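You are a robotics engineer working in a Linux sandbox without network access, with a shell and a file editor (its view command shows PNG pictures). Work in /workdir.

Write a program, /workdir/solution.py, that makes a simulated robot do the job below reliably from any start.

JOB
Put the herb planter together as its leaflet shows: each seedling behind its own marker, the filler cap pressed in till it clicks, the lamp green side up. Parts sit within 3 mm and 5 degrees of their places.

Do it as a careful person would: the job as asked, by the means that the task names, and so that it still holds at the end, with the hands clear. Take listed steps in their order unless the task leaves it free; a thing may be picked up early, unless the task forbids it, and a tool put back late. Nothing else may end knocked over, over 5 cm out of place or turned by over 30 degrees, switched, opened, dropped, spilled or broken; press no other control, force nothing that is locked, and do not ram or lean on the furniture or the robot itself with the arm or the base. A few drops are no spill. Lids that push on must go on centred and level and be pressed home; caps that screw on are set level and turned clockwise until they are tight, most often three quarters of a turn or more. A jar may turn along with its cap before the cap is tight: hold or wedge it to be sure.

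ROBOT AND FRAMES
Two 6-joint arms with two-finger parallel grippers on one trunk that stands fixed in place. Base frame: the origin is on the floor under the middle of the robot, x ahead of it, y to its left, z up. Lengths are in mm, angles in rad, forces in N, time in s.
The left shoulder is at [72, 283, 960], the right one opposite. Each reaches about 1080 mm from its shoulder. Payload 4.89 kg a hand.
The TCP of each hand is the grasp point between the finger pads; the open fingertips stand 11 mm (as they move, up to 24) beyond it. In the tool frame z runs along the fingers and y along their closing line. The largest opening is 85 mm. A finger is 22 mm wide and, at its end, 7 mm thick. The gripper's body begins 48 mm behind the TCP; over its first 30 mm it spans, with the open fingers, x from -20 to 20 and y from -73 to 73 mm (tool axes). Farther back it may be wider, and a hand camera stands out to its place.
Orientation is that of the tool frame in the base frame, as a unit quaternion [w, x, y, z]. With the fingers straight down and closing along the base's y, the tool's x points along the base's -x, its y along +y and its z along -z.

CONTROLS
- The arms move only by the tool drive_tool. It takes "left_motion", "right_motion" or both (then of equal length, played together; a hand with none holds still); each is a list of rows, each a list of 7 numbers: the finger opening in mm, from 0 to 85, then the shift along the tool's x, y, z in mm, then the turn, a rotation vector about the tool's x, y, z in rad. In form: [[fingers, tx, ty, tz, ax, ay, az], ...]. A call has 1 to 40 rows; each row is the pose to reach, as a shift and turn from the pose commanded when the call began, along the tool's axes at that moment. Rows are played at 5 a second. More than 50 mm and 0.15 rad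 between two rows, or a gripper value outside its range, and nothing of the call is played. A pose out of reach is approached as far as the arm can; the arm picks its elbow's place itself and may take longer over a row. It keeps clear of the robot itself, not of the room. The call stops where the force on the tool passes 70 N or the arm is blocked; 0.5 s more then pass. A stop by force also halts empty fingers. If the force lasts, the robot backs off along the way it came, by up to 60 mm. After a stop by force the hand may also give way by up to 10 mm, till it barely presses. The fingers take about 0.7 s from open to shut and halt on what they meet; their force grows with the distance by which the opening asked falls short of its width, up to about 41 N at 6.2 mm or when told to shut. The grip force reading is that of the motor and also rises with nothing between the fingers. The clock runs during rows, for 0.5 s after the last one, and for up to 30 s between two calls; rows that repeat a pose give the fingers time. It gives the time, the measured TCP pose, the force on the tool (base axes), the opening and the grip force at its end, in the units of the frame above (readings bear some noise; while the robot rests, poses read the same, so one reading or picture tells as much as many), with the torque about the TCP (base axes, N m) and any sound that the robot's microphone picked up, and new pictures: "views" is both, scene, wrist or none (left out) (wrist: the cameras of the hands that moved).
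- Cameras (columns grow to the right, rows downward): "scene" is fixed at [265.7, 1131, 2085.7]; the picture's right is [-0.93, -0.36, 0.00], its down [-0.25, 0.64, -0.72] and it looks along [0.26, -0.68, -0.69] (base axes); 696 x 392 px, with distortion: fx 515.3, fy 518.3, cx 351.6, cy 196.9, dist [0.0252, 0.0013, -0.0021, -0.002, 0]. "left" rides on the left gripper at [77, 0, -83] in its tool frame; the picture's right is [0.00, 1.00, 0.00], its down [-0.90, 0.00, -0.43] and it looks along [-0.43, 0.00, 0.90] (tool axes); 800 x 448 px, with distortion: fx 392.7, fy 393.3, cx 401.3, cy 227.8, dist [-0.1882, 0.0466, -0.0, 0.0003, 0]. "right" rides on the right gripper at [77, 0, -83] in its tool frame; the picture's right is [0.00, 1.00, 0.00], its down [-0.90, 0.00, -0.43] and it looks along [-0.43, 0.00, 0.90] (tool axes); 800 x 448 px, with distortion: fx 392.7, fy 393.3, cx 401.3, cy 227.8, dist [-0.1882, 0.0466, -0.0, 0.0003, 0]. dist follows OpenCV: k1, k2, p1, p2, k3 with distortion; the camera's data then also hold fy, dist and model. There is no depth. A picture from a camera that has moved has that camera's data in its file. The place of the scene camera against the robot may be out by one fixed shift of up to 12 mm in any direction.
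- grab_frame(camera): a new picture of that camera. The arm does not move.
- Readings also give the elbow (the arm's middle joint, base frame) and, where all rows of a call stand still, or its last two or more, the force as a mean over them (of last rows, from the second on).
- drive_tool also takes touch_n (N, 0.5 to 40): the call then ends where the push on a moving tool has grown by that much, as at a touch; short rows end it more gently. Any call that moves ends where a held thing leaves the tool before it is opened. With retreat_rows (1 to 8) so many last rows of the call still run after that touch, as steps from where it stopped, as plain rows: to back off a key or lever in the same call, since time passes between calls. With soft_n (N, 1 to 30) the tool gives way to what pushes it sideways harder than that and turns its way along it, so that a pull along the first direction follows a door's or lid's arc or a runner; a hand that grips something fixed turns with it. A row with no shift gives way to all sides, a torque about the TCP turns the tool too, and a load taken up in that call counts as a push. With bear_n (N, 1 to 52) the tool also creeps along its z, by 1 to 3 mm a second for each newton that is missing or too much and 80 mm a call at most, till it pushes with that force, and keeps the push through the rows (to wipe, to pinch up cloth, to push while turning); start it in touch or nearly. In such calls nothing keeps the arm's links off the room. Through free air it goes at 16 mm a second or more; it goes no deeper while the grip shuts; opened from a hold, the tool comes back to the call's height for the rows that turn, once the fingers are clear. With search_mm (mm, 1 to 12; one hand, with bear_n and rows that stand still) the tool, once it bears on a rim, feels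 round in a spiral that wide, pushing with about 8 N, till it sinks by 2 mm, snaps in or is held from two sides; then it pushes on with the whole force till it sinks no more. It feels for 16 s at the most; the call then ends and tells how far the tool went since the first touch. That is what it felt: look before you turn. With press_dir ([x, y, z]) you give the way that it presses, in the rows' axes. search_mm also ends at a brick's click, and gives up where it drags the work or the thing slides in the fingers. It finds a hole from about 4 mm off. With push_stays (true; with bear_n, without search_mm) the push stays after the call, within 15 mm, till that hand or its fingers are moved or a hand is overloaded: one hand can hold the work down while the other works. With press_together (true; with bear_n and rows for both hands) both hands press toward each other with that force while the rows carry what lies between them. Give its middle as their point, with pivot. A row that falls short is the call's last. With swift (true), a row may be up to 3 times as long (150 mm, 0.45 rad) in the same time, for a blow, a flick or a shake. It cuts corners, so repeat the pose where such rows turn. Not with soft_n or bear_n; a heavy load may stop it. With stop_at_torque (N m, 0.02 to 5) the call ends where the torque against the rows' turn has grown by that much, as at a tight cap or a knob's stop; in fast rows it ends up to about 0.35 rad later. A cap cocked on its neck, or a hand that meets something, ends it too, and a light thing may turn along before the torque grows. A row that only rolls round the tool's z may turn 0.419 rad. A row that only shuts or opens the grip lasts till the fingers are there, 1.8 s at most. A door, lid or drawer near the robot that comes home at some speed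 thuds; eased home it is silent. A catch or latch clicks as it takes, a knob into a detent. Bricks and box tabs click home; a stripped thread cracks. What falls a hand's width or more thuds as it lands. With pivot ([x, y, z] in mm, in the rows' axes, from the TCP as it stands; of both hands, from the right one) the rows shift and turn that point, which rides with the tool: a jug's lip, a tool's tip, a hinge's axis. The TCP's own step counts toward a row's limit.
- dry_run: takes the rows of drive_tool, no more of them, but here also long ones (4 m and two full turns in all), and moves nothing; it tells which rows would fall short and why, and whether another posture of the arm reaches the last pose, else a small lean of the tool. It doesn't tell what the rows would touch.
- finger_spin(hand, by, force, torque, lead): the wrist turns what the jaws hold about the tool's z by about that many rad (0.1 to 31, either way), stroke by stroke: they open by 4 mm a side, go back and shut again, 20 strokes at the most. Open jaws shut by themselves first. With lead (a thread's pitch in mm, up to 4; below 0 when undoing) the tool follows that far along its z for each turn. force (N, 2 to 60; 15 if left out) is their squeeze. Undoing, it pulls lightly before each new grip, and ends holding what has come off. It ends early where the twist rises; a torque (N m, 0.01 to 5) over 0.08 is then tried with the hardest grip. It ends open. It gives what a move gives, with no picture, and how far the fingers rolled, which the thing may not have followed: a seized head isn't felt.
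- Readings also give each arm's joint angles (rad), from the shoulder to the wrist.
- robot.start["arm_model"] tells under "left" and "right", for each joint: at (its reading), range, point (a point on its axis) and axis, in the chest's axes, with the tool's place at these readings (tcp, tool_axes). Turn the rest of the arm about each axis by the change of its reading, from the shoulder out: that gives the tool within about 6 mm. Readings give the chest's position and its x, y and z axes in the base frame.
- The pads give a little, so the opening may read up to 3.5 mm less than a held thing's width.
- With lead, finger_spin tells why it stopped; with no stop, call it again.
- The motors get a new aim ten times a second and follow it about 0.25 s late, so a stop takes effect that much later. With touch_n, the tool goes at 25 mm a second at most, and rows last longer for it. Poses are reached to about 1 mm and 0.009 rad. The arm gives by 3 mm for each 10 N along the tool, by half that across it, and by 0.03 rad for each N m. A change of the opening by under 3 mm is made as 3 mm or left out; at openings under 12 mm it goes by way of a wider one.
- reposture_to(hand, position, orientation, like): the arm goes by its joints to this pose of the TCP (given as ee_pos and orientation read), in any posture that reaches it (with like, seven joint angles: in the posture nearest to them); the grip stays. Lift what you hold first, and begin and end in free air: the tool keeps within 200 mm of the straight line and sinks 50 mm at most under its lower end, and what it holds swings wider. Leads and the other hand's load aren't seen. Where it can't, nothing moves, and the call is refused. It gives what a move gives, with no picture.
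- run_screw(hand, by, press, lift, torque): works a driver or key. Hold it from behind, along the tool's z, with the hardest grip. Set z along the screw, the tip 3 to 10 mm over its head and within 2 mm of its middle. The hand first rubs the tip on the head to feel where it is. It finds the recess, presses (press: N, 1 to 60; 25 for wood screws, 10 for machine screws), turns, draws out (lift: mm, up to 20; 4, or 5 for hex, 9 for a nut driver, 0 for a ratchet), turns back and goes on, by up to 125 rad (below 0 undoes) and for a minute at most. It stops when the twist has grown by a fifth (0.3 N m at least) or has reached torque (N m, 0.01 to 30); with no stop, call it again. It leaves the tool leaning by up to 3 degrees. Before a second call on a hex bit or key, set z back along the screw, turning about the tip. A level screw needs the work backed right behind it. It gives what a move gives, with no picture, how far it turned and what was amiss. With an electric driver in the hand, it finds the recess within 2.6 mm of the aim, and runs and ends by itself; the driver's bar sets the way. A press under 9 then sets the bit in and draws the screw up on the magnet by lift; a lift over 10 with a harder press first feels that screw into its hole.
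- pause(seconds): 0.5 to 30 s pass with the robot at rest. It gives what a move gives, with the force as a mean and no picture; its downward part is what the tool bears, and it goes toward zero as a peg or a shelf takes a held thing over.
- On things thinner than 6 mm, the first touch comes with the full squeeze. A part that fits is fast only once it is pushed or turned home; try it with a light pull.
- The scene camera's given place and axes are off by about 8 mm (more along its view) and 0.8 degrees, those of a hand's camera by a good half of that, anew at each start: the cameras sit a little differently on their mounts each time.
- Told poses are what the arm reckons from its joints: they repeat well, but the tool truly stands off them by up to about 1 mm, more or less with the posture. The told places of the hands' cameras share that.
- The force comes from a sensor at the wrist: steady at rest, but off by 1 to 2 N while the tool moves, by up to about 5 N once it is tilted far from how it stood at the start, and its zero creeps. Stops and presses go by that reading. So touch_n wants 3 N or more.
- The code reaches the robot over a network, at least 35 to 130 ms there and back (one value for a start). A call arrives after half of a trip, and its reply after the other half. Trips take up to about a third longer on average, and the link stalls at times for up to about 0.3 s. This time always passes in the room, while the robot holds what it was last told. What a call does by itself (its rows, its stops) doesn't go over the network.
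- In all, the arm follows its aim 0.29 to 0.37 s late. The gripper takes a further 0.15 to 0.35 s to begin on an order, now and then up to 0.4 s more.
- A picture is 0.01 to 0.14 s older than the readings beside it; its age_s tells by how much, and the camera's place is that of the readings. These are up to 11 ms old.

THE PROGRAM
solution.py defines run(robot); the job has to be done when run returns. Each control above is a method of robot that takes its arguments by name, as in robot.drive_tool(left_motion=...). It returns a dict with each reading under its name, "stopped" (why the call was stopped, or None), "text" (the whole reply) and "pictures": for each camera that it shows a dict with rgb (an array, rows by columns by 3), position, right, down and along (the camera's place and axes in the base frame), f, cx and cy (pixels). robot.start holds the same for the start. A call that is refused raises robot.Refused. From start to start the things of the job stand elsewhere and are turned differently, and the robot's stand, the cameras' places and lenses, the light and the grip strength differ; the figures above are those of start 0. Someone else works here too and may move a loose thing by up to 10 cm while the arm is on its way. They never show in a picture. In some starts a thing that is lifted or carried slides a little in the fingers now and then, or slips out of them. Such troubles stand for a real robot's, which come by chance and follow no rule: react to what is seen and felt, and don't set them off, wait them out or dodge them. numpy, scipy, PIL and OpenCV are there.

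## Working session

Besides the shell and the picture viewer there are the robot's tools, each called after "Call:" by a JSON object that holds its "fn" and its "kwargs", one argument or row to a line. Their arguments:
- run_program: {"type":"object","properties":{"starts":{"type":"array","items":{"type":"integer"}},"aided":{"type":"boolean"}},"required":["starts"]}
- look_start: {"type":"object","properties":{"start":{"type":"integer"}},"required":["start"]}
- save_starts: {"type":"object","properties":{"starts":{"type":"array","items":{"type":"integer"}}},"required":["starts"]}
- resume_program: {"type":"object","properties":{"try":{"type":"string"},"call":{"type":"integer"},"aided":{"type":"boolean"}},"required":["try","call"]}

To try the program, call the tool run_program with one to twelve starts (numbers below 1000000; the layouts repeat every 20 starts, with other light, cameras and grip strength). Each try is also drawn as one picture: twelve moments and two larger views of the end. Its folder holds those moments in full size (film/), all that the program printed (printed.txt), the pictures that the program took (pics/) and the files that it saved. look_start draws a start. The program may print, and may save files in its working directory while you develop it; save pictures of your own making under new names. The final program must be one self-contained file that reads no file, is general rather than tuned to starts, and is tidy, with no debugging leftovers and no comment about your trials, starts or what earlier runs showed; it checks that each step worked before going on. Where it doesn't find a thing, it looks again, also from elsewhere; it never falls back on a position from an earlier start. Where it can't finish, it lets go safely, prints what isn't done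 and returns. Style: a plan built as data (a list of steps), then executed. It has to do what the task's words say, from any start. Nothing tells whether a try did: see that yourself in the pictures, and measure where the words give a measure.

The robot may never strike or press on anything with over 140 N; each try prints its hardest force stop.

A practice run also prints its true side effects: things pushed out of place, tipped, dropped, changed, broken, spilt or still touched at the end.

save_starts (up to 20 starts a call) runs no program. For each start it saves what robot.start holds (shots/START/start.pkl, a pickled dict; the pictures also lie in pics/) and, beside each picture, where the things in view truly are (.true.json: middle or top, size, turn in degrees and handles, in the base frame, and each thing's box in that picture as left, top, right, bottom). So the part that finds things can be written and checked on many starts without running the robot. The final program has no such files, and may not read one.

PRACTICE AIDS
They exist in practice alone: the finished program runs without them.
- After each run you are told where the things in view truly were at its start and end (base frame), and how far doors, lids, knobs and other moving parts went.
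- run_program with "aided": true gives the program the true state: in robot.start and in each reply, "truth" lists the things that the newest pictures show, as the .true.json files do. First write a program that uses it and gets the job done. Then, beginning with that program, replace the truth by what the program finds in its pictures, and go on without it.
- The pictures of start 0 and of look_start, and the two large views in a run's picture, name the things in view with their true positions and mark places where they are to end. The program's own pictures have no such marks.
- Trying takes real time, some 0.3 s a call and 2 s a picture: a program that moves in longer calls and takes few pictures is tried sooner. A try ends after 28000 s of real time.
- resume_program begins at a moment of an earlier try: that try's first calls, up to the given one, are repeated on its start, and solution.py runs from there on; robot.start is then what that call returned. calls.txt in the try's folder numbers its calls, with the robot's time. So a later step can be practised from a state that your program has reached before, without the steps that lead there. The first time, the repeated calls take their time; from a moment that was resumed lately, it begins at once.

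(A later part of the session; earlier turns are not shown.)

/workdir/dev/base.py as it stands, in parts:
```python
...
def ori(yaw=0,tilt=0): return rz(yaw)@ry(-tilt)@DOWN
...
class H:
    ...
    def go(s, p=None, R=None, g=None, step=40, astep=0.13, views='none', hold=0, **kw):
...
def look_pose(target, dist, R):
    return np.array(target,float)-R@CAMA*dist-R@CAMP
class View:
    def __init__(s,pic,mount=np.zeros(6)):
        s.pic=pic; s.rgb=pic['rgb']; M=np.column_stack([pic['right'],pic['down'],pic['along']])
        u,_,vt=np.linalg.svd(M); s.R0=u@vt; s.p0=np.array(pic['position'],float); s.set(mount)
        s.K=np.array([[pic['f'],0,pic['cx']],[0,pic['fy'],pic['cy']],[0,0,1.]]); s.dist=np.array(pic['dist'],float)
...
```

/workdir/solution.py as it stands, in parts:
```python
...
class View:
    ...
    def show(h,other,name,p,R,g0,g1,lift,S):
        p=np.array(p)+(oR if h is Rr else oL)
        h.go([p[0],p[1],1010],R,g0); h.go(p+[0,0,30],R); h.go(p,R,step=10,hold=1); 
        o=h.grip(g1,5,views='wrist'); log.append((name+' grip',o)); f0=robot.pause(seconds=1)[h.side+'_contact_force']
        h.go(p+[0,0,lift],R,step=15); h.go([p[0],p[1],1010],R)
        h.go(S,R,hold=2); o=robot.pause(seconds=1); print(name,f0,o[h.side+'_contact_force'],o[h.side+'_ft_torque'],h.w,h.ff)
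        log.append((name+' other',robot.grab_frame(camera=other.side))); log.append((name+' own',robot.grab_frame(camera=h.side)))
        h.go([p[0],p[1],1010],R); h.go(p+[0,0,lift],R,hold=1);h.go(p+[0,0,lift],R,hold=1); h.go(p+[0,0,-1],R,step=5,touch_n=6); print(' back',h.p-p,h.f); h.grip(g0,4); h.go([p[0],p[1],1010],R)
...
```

```bash
cd /workdir; mkdir -p src; cat > src/a_geometry.py <<'EOF'
"""Puts the herb planter together as its leaflet shows.

Parts are found by fitting edge models to the hand cameras' pictures, grips and
routes are chosen against a model of the hand and the table top, and each step
of PLAN is looked at before the next one begins. Lengths are in mm, forces in N,
angles in degrees unless a name says otherwise; poses are 4 x 4 matrices.
"""
from collections import namedtuple
from functools import lru_cache

import cv2
import numpy as np
from scipy.spatial.transform import Rotation

# ---------------------------------------------------------------- geometry

X, Y, Z = np.eye(3)


class Trouble(Exception):
    """A step did not go as planned."""


def pose(axes=np.eye(3), at=(0, 0, 0)):
    made = np.eye(4)
    made[:3, :3], made[:3, 3] = axes, at
    return made


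def shift(x=0.0, y=0.0, z=0.0):
    return pose(at=(x, y, z))


def twist(radians):
    """The pose that turns by a rotation vector."""
    return pose(cv2.Rodrigues(np.asarray(radians, float))[0])


def turn(axis, degrees):
    return twist(axis * np.radians(degrees))


def inverse(frame):
    return pose(frame[:3, :3].T, -frame[:3, 3] @ frame[:3, :3])


def carry(frame, points):
    return np.asarray(points) @ frame[:3, :3].T + frame[:3, 3]


def unit(vectors):
    return vectors / (np.linalg.norm(vectors, axis=-1, keepdims=True) + 1e-12)


def dot(a, b):
    return np.sum(a * b, axis=-1)


def rotvec(frame):
    return Rotation.from_matrix(frame[:3, :3]).as_rotvec()


def angle(a, b):
    return np.degrees(np.arccos(np.clip(unit(a) @ unit(b), -1, 1)))


def apart(a, b):
    return np.linalg.norm(a[:3, 3] - b[:3, 3])


def turned(a, b):
    return np.degrees(np.linalg.norm(rotvec(inverse(a) @ b)))


def about(point, rotation):
    """The motion that turns about a point."""
    return shift(*point) @ rotation @ shift(*-np.asarray(point))


def swing(a, b):
    """The shortest turn from one direction to another."""
    axis = np.cross(a, b)
    return turn(unit(axis) if np.linalg.norm(axis) > 1e-9 else X, angle(a, b))


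def circle(x, y, radius, count):
    """Points of a circle with their outward normals."""
    around = (np.arange(count) + 0.5) * 2 * np.pi / count
    normals = np.c_[np.cos(around), np.sin(around), np.zeros(count)]
    return np.array([x, y, 0]) + radius * normals, normals


def oblong(x, y, length, width, corner, step):
    """Points of a rectangle's straight sides with their outward normals."""
    points, normals = [], []
    for normal, out, run in ((X, length, width), (-X, length, width),
                             (Y, width, length), (-Y, width, length)):
        half = run / 2 - corner
        for along in np.linspace(-half, half, max(1, int(2 * half / step)) + 2)[1:-1]:
            points.append([x, y, 0] + normal * out / 2 + np.cross(Z, normal) * along)
            normals.append(normal)
    return np.array(points), np.array(normals)


def hole(outline):
    return outline[0], -outline[1]


def box_points(low, high, step):
    """Points on the faces of a box."""
    counts = [int(np.ceil((b - a) / step)) + 1 for a, b in zip(low, high)]
    grid = np.stack(np.meshgrid(*map(np.linspace, low, high, counts)), -1).reshape(-1, 3)
    return grid[(np.isclose(grid, low) | np.isclose(grid, high)).any(axis=1)]

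EOF
cat > src/b_shapes.py <<'EOF'

# ---------------------------------------------------------------- the parts

class Shape:
    """A part's edges, colours and bulk. The origin is the middle of its top, z is up."""

    def __init__(self, height, stands, rounded=False, half_turn=False):
        self.height = height
        self.stands = stands        # heights of its foot over the table, as it is laid out
        self.rounded = rounded      # the same all round its z
        self.half_turn = half_turn  # the same after half a turn about its z
        self.creases = np.zeros((0, 17))
        self.limbs = np.zeros((0, 3))
        self.patches = []
        self.solids = []
        self.skin = np.zeros((0, 3))

    def crease(self, points, along, face, other, out, weight, fall):
        """Edges between two faces; weight counts where both show, fall is 1 if it darkens outward."""
        columns = [np.broadcast_to(c, (len(points), 3)) for c in (points, along, face, other, out)]
        rows = np.column_stack(columns + [np.full(len(points), v) for v in (weight, fall)])
        self.creases = np.vstack([self.creases, rows])

    def rim(self, outline, z, face=Z, weight=0.5, fall=0):
        points, normals = outline
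        self.crease(points + z * Z, np.cross(Z, normals), face, normals, normals, weight, fall)

    def paint(self, outline, z, face=None, fall=0):
        points, normals = outline
        face, out = (normals, -Z) if face is None else (face, normals)
        self.crease(points + z * Z, np.cross(Z, normals), face, face, out, 1, fall)

    def corners(self, length, width, heights):
        for a in (-1, 1):
            for b in (-1, 1):
                points = np.array([[a * length / 2, b * width / 2, z] for z in heights])
                self.crease(points, Z, b * Y, a * X, a * X, 0, 0)

    def block(self, length, width, top, foot, x=0, y=0, corner=0, taper=0):
        self.solids.append((x, y, length / 2, width / 2, corner, top, foot, taper))
        points = box_points((x - length / 2, y - width / 2, foot),
                            (x + length / 2, y + width / 2, top), max(9, length / 14))
        self.skin = np.vstack([self.skin, points])

    def rod(self, radius, top, foot, foot_radius=None, x=0, y=0, step=None):
        """A cylinder or cone; with step its outline is looked for in pictures too."""
        taper = 0 if foot_radius is None else (radius - foot_radius) / (top - foot)
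        self.solids.append((x, y, radius, radius, radius, top, foot, taper))
        for z in np.linspace(top, foot, int((top - foot) / 12) + 2):
            ring = circle(x, y, radius - taper * (top - z), 8)[0] + z * Z
            self.skin = np.vstack([self.skin, ring])
        if step:
            z = np.arange(top - step / 2, foot, -step)
            rows = np.c_[z, radius - taper * (top - z), np.full(len(z), taper)]
            self.limbs = np.vstack([self.limbs, rows])

    def colour(self, name, points, normals):
        self.patches.append((name, np.asarray(points, float),
                             np.broadcast_to(normals, np.shape(points))))

    def distance(self, points):
        """How far points lie outside the part."""
        nearest = np.full(points.shape[:-1], np.inf)
        px, py, pz = np.moveaxis(points, -1, 0)
        for x, y, half_x, half_y, corner, top, foot, taper in self.solids:
            a, b = abs(px - x) - half_x + corner, abs(py - y) - half_y + corner
            side = np.hypot(np.maximum(a, 0), np.maximum(b, 0)) + np.minimum(np.maximum(a, b), 0)
            side += taper * (top - np.clip(pz, foot, top)) - corner
            ends = np.maximum(pz - top, foot - pz)
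            outside = np.hypot(np.maximum(side, 0), np.maximum(ends, 0))
            nearest = np.minimum(nearest, outside + np.minimum(np.maximum(side, ends), 0))
        return nearest

    def edges(self, eye):
        """Edge points that face an eye: place, direction, outward way, weight and fall."""
        points, along, face, other, out = (self.creases[:, k:k + 3] for k in range(0, 15, 3))
        sight = unit(eye - points)
        a, b = dot(sight, face), dot(sight, other)
        most, least = np.maximum(a, b), np.minimum(a, b)
        weight = np.where(least < 0, most > 0, (least > 0.3) * self.creases[:, 15])
        rows = [np.column_stack([points, along, out, weight, self.creases[:, 16]])]
        z, radius, taper = self.limbs.T
        cosine = (radius + taper * (eye[2] - z)) / max(np.hypot(*eye[:2]), 1e-6)
        for way in (-1, 1):
            around = np.arctan2(eye[1], eye[0]) + way * np.arccos(np.clip(cosine, -1, 1))
            out = np.c_[np.cos(around), np.sin(around), 0 * z]
            rows.append(np.column_stack([out * radius[:, None] + z[:, None] * Z,
                                         unit(Z + out * taper[:, None]), out,
                                         abs(cosine) < 0.95, 0 * z]))
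        rows = np.vstack(rows)
        rows = rows[rows[:, 9] > 0]
        return rows[:, :3], rows[:, 3:6], rows[:, 6:9], rows[:, 9], rows[:, 10]


BOARD = 8.0
CUP_PITCH, CUP_ROW, SLOT_ROW, POST_SPAN = 72.0, 12.0, -40.0, 131.0
FLOAT_AT, CAP_AT = (-120.0, -32.0), (121.0, -31.0)


def trough_shape():
    shape = Shape(75, [0])
    shape.rim(oblong(0, 0, 300, 120, 16, 9), 0, weight=0, fall=1)
    for side in (-1, 1):
        shape.rim(hole(circle(side * POST_SPAN, CUP_ROW, 7.3, 20)), 0, weight=0, fall=1)
        shape.rim(circle(side * POST_SPAN, CUP_ROW, 12, 12), 0, weight=0, fall=1)
        shape.rod(12, 0, -75, x=side * POST_SPAN, y=CUP_ROW)
        shape.block(300, 4, 0, -75, y=side * 58)
        shape.block(4, 120, 0, -75, x=side * 148)
    shape.rim(hole(circle(*FLOAT_AT, 13.8, 24)), -35.5, weight=0, fall=1)
    shape.rod(17, -35.5, -75, x=FLOAT_AT[0], y=FLOAT_AT[1])
    shape.block(300, 120, -70, -75)
    shape.colour('pale', oblong(0, 0, 270, 90, 0, 40)[0], Z)
    return shape


def deck_shape():
    shape = Shape(16, [14])
    outline = oblong(0, 0, 300, 120, 16, 8)
    shape.rim(outline, 0, weight=0)
    shape.rim(outline, -10, face=-Z, weight=0)
    holes = [circle(*FLOAT_AT, 8.27, 14), circle(*CAP_AT, 13.77, 20)]
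    holes += [circle(side * POST_SPAN, CUP_ROW, 7.9, 14) for side in (-1, 1)]
    for column in (-CUP_PITCH, 0, CUP_PITCH):
        holes += [circle(column, CUP_ROW, 23.58, 28), oblong(column, SLOT_ROW, 12.76, 4.76, 0.8, 1.8)]
    for outline in holes:
        shape.rim(hole(outline), 0, fall=1)
    shape.block(300, 120, 0, -10, corner=14)
    shape.block(290, 110, -10, -16)
    shape.colour('wood', oblong(0, 0, 280, 105, 0, 35)[0], Z)
    return shape


def lamp_shape():
    shape = Shape(16, [20], half_turn=True)
    outline = oblong(0, 0, 292, 36, 13, 7)
    shape.rim(outline, 0, weight=0, fall=1)
    shape.rim(outline, -16, face=-Z, weight=0)
    shape.paint(oblong(0, 0, 160.6, 21.6, 0, 3), 0, face=Z, fall=-1)
    for side in (-1, 1):
        shape.rim(hole(circle(side * POST_SPAN, 0, 5.1, 14)), 0, fall=1)
    shape.block(292, 36, 0, -16, corner=13)
    shape.colour('green', oblong(0, 0, 140, 10, 0, 20)[0], Z)
    return shape


def float_shape():
    shape = Shape(106, [BOARD, 0], rounded=True)
    shape.rod(3, 0, -5, 6)
    shape.rod(6, -5, -68, step=3)
    shape.rod(6, -68, -75, 13)
    shape.rod(13, -75, -106, step=3)
    shape.rim(circle(0, 0, 3, 8), 0, weight=0)
    shape.paint(circle(0, 0, 6, 12), -68)
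    shape.rim(circle(0, 0, 13, 20), -75, weight=0.3)
    shape.rim(circle(0, 0, 13, 20), -105, face=-Z, weight=0)
    points, normals = circle(0, 0, 4, 5)
    for z in (-15, -30, -45, -60):
        shape.colour('orange', points + z * Z, normals)
    shape.colour('pale', 2.5 * points - 82 * Z, normals)
    return shape


def post_shape():
    shape = Shape(199, [BOARD], rounded=True)
    shape.rod(2, 0, -5, 4.4)
    shape.rod(4.4, -5, -19, step=3)
    shape.rod(7, -19, -199, step=4)
    shape.rim(circle(0, 0, 7, 14), -19)
    shape.rim(circle(0, 0, 7, 20), -197, face=-Z, weight=0)
    return shape


def cup_shape():
    shape = Shape(55, [BOARD, 0], rounded=True)
    shape.rod(28, 0, -10, step=3.3)
    shape.rod(22.7, -10, -55, 17.5, step=5)
    shape.rim(circle(0, 0, 28, 36), 0)
    shape.rim(hole(circle(0, 0, 20.5, 30)), 0, weight=0.7)
    shape.rim(circle(0, 0, 28, 36), -10, face=-Z, weight=0)
    shape.rim(circle(0, 0, 17.5, 20), -55, face=-Z, weight=0.3)
    points, normals = circle(0, 0, 27, 12)
    shape.colour('grey', points - 5 * Z, normals)
    shape.colour('grey', points * 0.9, Z)
    return shape


def seedling_shape(band):
    shape = Shape(68, [BOARD, 0], rounded=True)
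    shape.rod(17.5, 0, -22, step=2.5)
    shape.rod(17, -22, -68, 13, step=6)
    shape.rod(20, 42, 8, 9)
    shape.rim(circle(0, 0, 17.5, 30), 0, weight=1)
    shape.paint(circle(0, 0, 17.5, 30), -22)
    points, normals = circle(0, 0, 17.5, 16)
    for z in (-5, -17):
        shape.colour(band, points + z * Z, normals)
    return shape


def marker_shape(tint):
    shape = Shape(50, [10], half_turn=True)
    shape.block(38, 4, 0, -26)
    shape.block(12, 4, -26, -50)
    plate = oblong(0, 0, 38, 4, 0.5, 2)
    shape.rim(plate, 0, weight=0.3)
    shape.rim(tuple(a[abs(plate[0][:, 0]) > 7] for a in plate), -26, face=-Z, weight=0)
    shape.corners(38, 4, np.arange(-2, -25, -2.5))
    shape.corners(12, 4, np.arange(-28, -44, -2))
    shape.rim(oblong(0, 0, 4, 4, 0.5, 1), -50, face=-Z, weight=0)
    for side in (-1, 1):
        shape.colour(tint, [[x, 2 * side, z] for x in (-14, -5, 5, 14) for z in (-4, -22)], side * Y)
    shape.colour(tint, [[x, 0, 0] for x in (-14, -5, 5, 14)], Z)
    return shape


def cap_shape():
    shape = Shape(19, [BOARD, 0], rounded=True)
    shape.rod(18, 0, -10, step=3)
    shape.rod(13.5, -10, -19)
    shape.rim(circle(0, 0, 17.6, 36), -1, weight=0)
    shape.rim(circle(0, 0, 18, 36), -10, face=-Z, weight=0)
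    shape.colour('blue', circle(0, 0, 12, 8)[0], Z)
    return shape


def leaflet_shape():
    """The standing leaflet, from the middle of its lower edge; it leans back along y."""
    shape = Shape(0, [0])
    lean = turn(X, 60)
    points, normals = oblong(0, 155, 425, 310, 0, 14)
    face, out = lean[:3, 2], normals @ lean[:3, :3].T
    shape.crease(carry(lean, points), np.cross(face, out), face, face, out, 1, 0)
    for z in range(0, 270, 30):
        shape.block(425, 200 - 0.58 * z, z + 30, z, y=100 + 0.29 * z)
    shape.colour('pale', carry(lean, oblong(0, 155, 410, 295, 0, 50)[0]), face)
    return shape


HERBS = {'sage': 'purple', 'dill': 'yellow', 'mint': 'red'}
SHAPES = {'trough': trough_shape(), 'deck': deck_shape(), 'lamp': lamp_shape(),
          'float': float_shape(), 'post': post_shape(), 'cup': cup_shape(), 'cap': cap_shape(),
          'leaflet': leaflet_shape(),
          **{f'{herb} seedling': seedling_shape(tint) for herb, tint in HERBS.items()},
          **{f'{herb} marker': marker_shape(tint) for herb, tint in HERBS.items()}}


class Thing:
    """A part on the table: what it is and where it was last seen."""

    def __init__(self, kind, at):
        self.kind, self.shape, self.at = kind, SHAPES[kind], at
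        self.step = None  # the step of the plan that it is fitted for

    def distance(self, points):
        return self.shape.distance(carry(inverse(self.at), points))


# ---------------------------------------------------------------- the hand

DOWN = pose(np.diag([-1.0, 1.0, -1.0]))
LENS = shift(76.8, 0, -83) @ turn(Y, -25.48) @ turn(Z, 90)
HAND_BODY = [((-20, -38, -78), (20, 38, -48)), ((-38, -40, -150), (38, 40, -78)),
             ((55, -24, -128), (103, 24, -74)), ((-58, -24, -110), (-28, 24, -74))]


def fingertip(opening):
    """How far the fingertips stand beyond the TCP."""
    return np.sqrt(57 ** 2 - (opening / 2 - 5.3) ** 2) - 32.3


def finger_boxes(opening):
    tip, inner = fingertip(opening), opening / 2
    right = [((-11, inner, tip - 38), (11, inner + 7, tip)),
             ((-7.5, inner + 7, tip - 38), (7.5, inner + 13, tip - 7)),
             ((-14, inner + 4, tip - 58), (14, inner + 24, tip - 38)),
             ((-18, inner / 2 + 8, -78), (18, inner / 2 + 52, tip - 52))]
    return right + [((a[0], -b[1], a[2]), (b[0], -a[1], b[2])) for a, b in right]


@lru_cache(maxsize=None)
def hand_points(opening):
    """Points on the pads, and on the rest of the hand."""
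    boxes = finger_boxes(opening)
    pads = [box_points(*box, 7.5) for k, box in enumerate(boxes) if k % 4 < 2]
    rest = [box_points(*box, 14) for k, box in enumerate(boxes) if k % 4 >= 2]
    return np.vstack(pads), np.vstack(rest + [box_points(*box, 16) for box in HAND_BODY])

EOF
cat > src/c_vision.py <<'EOF'

# ---------------------------------------------------------------- seeing

# Hue range in degrees, then least and greatest saturation, then least brightness.
COLOURS = {'blue': (195, 232, 0.35, 1, 35), 'purple': (245, 305, 0.2, 1, 30),
           'red': (345, 14, 0.45, 1, 35), 'yellow': (39, 66, 0.45, 1, 40),
           'orange': (14, 40, 0.55, 1, 60), 'green': (75, 145, 0.22, 1, 50),
           'wood': (14, 48, 0.25, 0.85, 50), 'pale': (0, 360, 0, 0.33, 70),
           'grey': (0, 360, 0, 0.3, 0)}
WIDE, HIGH, FOCUS = 1020, 580, 393.0
CENTRE = np.array([WIDE / 2, HIGH / 2])


@lru_cache(maxsize=None)
def lens_map(f, fy, cx, cy, dist):
    told = np.array([[f, 0, cx], [0, fy, cy], [0, 0, 1]])
    ideal = np.array([[FOCUS, 0, CENTRE[0]], [0, FOCUS, CENTRE[1]], [0, 0, 1]])
    return cv2.initUndistortRectifyMap(told, np.array(dist), None, ideal, (WIDE, HIGH), cv2.CV_32FC1)


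class View:
    """A hand camera's picture without distortion, and where it was taken."""

    def __init__(self, picture, arm):
        self.arm = arm
        u, v = lens_map(picture['f'], picture['fy'], picture['cx'], picture['cy'], tuple(picture['dist']))
        rgb = np.ascontiguousarray(picture['rgb'])
        self.rgb = cv2.remap(rgb, u, v, cv2.INTER_CUBIC, borderMode=cv2.BORDER_REPLICATE)
        self.smooth = cv2.GaussianBlur(self.rgb.astype(np.float32), (0, 0), 0.7)
        a, _, b = np.linalg.svd(np.column_stack([picture[k] for k in ('right', 'down', 'along')]))
        self.told = pose(a @ b, picture['position'])
        self.opening = arm.width
        self.free = ((u > 3) & (u < rgb.shape[1] - 4) & (v > 3) & (v < rgb.shape[0] - 4)).astype(np.uint8)
        self.free[[0, -1]] = self.free[:, [0, -1]] = 0
        self.cache = {}

    @property
    def tool(self):
        return shift(*-self.arm.camera_offset) @ self.told @ inverse(LENS)

    @property
    def eye(self):
        return self.tool @ LENS @ self.arm.mount

    def project(self, points):
        local = carry(inverse(self.eye), points)
        return CENTRE + FOCUS * local[..., :2] / np.maximum(local[..., 2:], 1)

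    def shows(self, points, things=()):
        """Which points lie in the picture, hidden neither by the fingers nor by things."""
        seen = lookup(self.free, self.project(points)) > 0
        eye, tool = self.eye[:3, 3], inverse(self.tool)
        start, end = carry(tool, eye), carry(tool, points)
        for low, high in finger_boxes(self.opening):
            with np.errstate(divide='ignore', invalid='ignore'):
                a, b = (np.subtract(low, 0.7) - start) / (end - start), (np.add(high, 0.7) - start) / (end - start)
            seen &= np.minimum(a, b).max(axis=-1) > np.minimum(np.maximum(a, b).min(axis=-1), 1)
        if things:
            sight = points[:, None] + unit(eye - points)[:, None] * np.arange(2.5, 110, 2.5)[:, None]
            for thing in things:
                if thing.distance(points).min(initial=np.inf) < 110:
                    seen &= thing.distance(sight).min(axis=1) > -0.8
        return seen

    def beside_fingers(self):
        if 'beside' not in self.cache:
            mask = self.free.copy()
            for box in finger_boxes(self.opening):
                corners = self.project(carry(self.tool, box_points(*box, 200)))
                cv2.fillConvexPoly(mask, cv2.convexHull(np.clip(corners, -4000, 4000).astype(np.int32)), 0)
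            self.cache['beside'] = mask
        return self.cache['beside']

    def coloured(self, name):
        if name not in self.cache:
            first, last, least, most, bright = COLOURS[name]
            balanced = cv2.GaussianBlur(self.smooth * self.arm.balance, (0, 0), 0.8)
            hue, saturation, value = cv2.split(cv2.cvtColor(balanced.astype(np.float32), cv2.COLOR_RGB2HSV))
            fits = (hue - first) % 360 <= ((last - first) % 360 or 360)
            self.cache[name] = fits & (saturation >= least) & (saturation <= most) & (value >= bright)
        return self.cache[name]

    def grain(self, coarse):
        """The edges' directions as doubled angles, spread over some pixels."""
        if coarse not in self.cache:
            light = np.log(cv2.GaussianBlur(self.smooth, (0, 0), 0.6 * coarse) + 25)
            gx, gy = cv2.Sobel(light, -1, 1, 0) / 8, cv2.Sobel(light, -1, 0, 1) / 8
            field = np.mean((gx + 1j * gy) ** 2, axis=2)
            field = field / (abs(field) + (0.03 / coarse) ** 2) * self.beside_fingers()
            spread = [cv2.GaussianBlur(part.astype(np.float32), (0, 0), 1.2 * coarse)
                      for part in (field.real, field.imag)]
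            self.cache[coarse] = (spread[0] + 1j * spread[1]).astype(np.complex64)
        return self.cache[coarse]


def lookup(image, pixels):
    u = np.clip(pixels[..., 0] + 0.5, 0, WIDE - 1).astype(np.int32)
    v = np.clip(pixels[..., 1] + 0.5, 0, HIGH - 1).astype(np.int32)
    return image.ravel()[v * WIDE + u]


def placed_edges(view, shape, at):
    points, along, out, weight, fall = shape.edges(carry(inverse(at), view.eye[:3, 3]))
    return carry(at, points), along @ at[:3, :3].T, out @ at[:3, :3].T, weight, fall


def colour_share(view, shape, at, shifts, things=None):
    """For each shift of a pose: how many of its patches have their colour, and how many show."""
    right, shown = np.zeros(len(shifts)), np.zeros(len(shifts))
    for name, points, normals in shape.patches:
        points = carry(at, points)
        points = points[dot(unit(view.eye[:3, 3] - points), normals @ at[:3, :3].T) > 0.15]
        if things is not None:
            points = points[view.shows(points, things)]
        pixels = view.project(points + shifts[:, None])
        free = lookup(view.beside_fingers(), pixels) if things is None else np.ones(pixels.shape[:2])
        right += (lookup(view.coloured(name), pixels) * free).sum(axis=1)
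        shown += free.sum(axis=1)
    return right, shown


def likeness(views, shape, at, shifts, step):
    """A rough score for each shift of a pose, good to about step mm."""
    right, shown = np.sum([colour_share(view, shape, at, shifts) for view in views], axis=0)
    colours = (right + 0.2) / (shown + 1) if shape.patches else np.ones(len(shifts))
    worth = colours > 0.4
    total, count = np.zeros(worth.sum()), np.zeros(worth.sum())
    for view in views if worth.any() else ():
        points, along, _, weight, _ = placed_edges(view, shape, at)
        some = slice(None, None, 1 + len(points) // 90)
        points, along, weight = points[some], along[some], weight[some]
        way = (view.project(points + along) - view.project(points)) @ [1, 1j]
        normal = -np.conj(way ** 2) / (abs(way) ** 2 + 1e-9)
        coarse = int(np.clip(round(step * FOCUS / apart(view.eye, at) / 3.5), 1, 4))
        pixels = view.project(points + shifts[worth, None])
        total += (lookup(view.grain(coarse), pixels) * normal).real @ weight
        count += (0.75 * lookup(view.beside_fingers(), pixels) + 0.25 / len(views)) @ weight
    scores = np.zeros(len(shifts))
    scores[worth] = total / (count + 1e-6) * np.sqrt(colours[worth])
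    return scores


def find_edges(view, shape, at, things, span):
    """Looks across each model edge for the picture's edge, up to span pixels away."""
    found = placed_edges(view, shape, at)
    seen = view.shows(found[0], things)
    points, along, out, weight, fall = (column[seen] for column in found)
    pixels = view.project(points)
    way = unit(view.project(points + 0.3 * along) - pixels)
    normal = way[:, ::-1] * [-1, 1]
    normal *= np.where(dot(normal, view.project(points + 0.3 * out) - pixels) < 0, -1, 1)[:, None]
    if not len(points):
        return points, normal, pixels, weight, weight
    across = np.arange(-span - 1.5, span + 1.6, 0.5)
    lines = pixels[:, None] + normal[:, None] * across[:, None]
    profile = sum(cv2.remap(view.smooth, (lines + k * way[:, None]).astype(np.float32), None, cv2.INTER_CUBIC,
                            borderMode=cv2.BORDER_REPLICATE) for k in (-1.5, 0, 1.5)) / 3
    slope, across = profile[:, 2:] - profile[:, :-2], across[2:-2]
    steep = np.sqrt(np.mean(slope ** 2, axis=2)) * (fall[:, None] * slope.sum(axis=2) <= 0)
    before, here, after = steep[:, :-2], steep[:, 1:-1], steep[:, 2:]
    peaks = np.sqrt(here) * (here >= before) * (here > after) * np.exp(-0.5 * (across / span) ** 2)
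    best = np.arange(len(points)), peaks.argmax(axis=1)
    a, b, c = before[best], here[best], after[best]
    offset = across[best[1]] + np.clip(0.25 * (a - c) / np.minimum(a - 2 * b + c, -1e-6), -0.25, 0.25)
    clear = (peaks[best] > 0) * np.clip((b - 1.5) / (2 + 0.05 * profile.mean(axis=(1, 2))), 0, 1)
    return points, normal, pixels + normal * offset[:, None], weight, clear


Fit = namedtuple('Fit', 'at edges colours count')


def fit(views, shape, guess, freedom, things=(), reach=3.0, frame=None, calibrate=False):
    """Moves a pose till the model's edges lie on the pictures' edges.

    freedom holds the likely errors (three turns, three shifts) about the axes of frame.
    With calibrate the camera's seat on the hand is fitted as well. The result tells the
    share of the edges in view that were met, that of the colours, and how much was in view.
    """
    frame = pose(at=guess[:3, 3]) if frame is None else frame
    arm, mount = views[0].arm, views[0].arm.mount
    scale = np.r_[np.radians(freedom[:3]), freedom[3:], np.array([0.01] * 3 + [5] * 3) * calibrate]
    state, at, itself = np.zeros(12), guess, Thing.__new__(Thing)
    itself.shape = shape
    for share in (1, 0.7, 0.45, 0.25, 0.1, 0):
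        itself.at = at
        spans = [max(2.0, share * reach * FOCUS / apart(view.eye, at)) for view in views]
        found = [find_edges(view, shape, at, [itself, *things], span) for view, span in zip(views, spans)]
        local = [carry(inverse(at), edges[0]) for edges in found]
        for _ in range(4):
            normal_matrix, gradient, misses = np.eye(12), state.copy(), []
            for view, span, points, (_, normal, target, weight, clear) in zip(views, spans, local, found):
                points, eye = carry(at, points), view.eye
                seen = carry(inverse(eye), points)
                miss = dot(view.project(points) - target, normal)
                pull = np.c_[normal, -dot(normal, seen[:, :2]) / seen[:, 2]] * FOCUS / seen[:, 2:]
                base_pull = pull @ eye[:3, :3].T
                rows = np.c_[np.cross(points - frame[:3, 3], base_pull) @ frame[:3, :3],
                             base_pull @ frame[:3, :3], -np.cross(seen, pull), -pull] * scale
                trust = weight * clear / (1 + (miss / (0.25 * span)) ** 2) / (0.4 * span) ** 2
                normal_matrix += rows.T @ (rows * trust[:, None])
                gradient += rows.T @ (trust * miss)
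                misses.append(miss * min(1.0, apart(eye, at) / 200))
            state -= np.linalg.solve(normal_matrix, gradient)
            move = state * scale
            at = frame @ shift(*move[3:6]) @ twist(move[:3]) @ inverse(frame) @ guess
            if calibrate:
                arm.mount = mount @ shift(*move[9:]) @ twist(move[6:9])
    weight, clear = (np.concatenate([edges[k] for edges in found]) for k in (3, 4))
    met = (abs(np.concatenate(misses)) < 0.9) * np.minimum(2 * clear, 1)
    right, shown = np.sum([colour_share(view, shape, at, np.zeros((1, 3)), list(things)) for view in views],
                          axis=0)[:, 0]
    return Fit(at, weight @ met / (weight.sum() + 3), (right + 0.7) / (shown + 1), weight.sum())


def search(views, shape, stances, low, high, step=3.0, most=4):
    """The likeliest poses of a shape, each one of the stances moved within a rectangle."""
    tile = step * (20 if shape.height > 30 and shape.rounded else 40)
    hits = []
    for x in np.arange(low[0], high[0], tile):
        for y in np.arange(low[1], high[1], tile):
            grid = np.meshgrid(np.arange(x, min(x + tile, high[0]), step),
                               np.arange(y, min(y + tile, high[1]), step), [0])
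            places = np.stack(grid, -1).reshape(-1, 3)
            middle = places.mean(axis=0)
            for stance in stances:
                scores = likeness(views, shape, shift(*middle) @ stance, places - middle, step)
                hits.append((scores.max(), shift(*places[scores.argmax()]) @ stance))
    best = []
    for score, at in sorted(hits, key=lambda hit: -hit[0]):
        if score < 0.1 or len(best) == most:
            break
        if all(apart(at, other) > 14 or turned(at, other) > 40 for other in best):
            best.append(at)
    return best

EOF
cat dev/base.py > solution.py; cat >> solution.py <<'EOF'
def run(robot):
    L=H(robot,'left'); Rr=H(robot,'right')
    log=[]
    T={t['name']:np.array(t['centre']) for t in robot.start['truth']}
    def shot(h,p,R):
        o=h.go(p,R,views='wrist',hold=2); log.append(o)
    L.go([L.p[0],L.p[1],1090]); Rr.go([Rr.p[0],Rr.p[1],1090])
    L.go([520,480,1100])
    shot(Rr,[640,-330,1080],ori(0,0)); shot(Rr,[700,-100,1080],ori(10,12))
    D=T['planter deck']+[0,0,8]
    for a in [(340,0,0),(340,70,0),(340,-70,0),(380,0,20)]:
        R=ori(*a[1:]); shot(Rr,look_pose(D,a[0],R),R)
    Rr.go([520,-480,1100],DOWN)
    shot(L,[640,400,1060],ori(0,0)); shot(L,[760,380,1040],ori(0,15)); shot(L,[740,130,1060],ori(-10,15))
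    D=T['planter trough']+[0,0,38]
    for a in [(280,-10,0),(280,-80,0),(280,50,0)]:
        R=ori(*a[1:]); shot(L,look_pose(D,a[0],R),R)
    R=ori(0,40); shot(L,look_pose([1090,D[1],860],380,R),R)
    pickle.dump(log,open('log.pkl','wb'))
EOF
```

```text
(no output)
```

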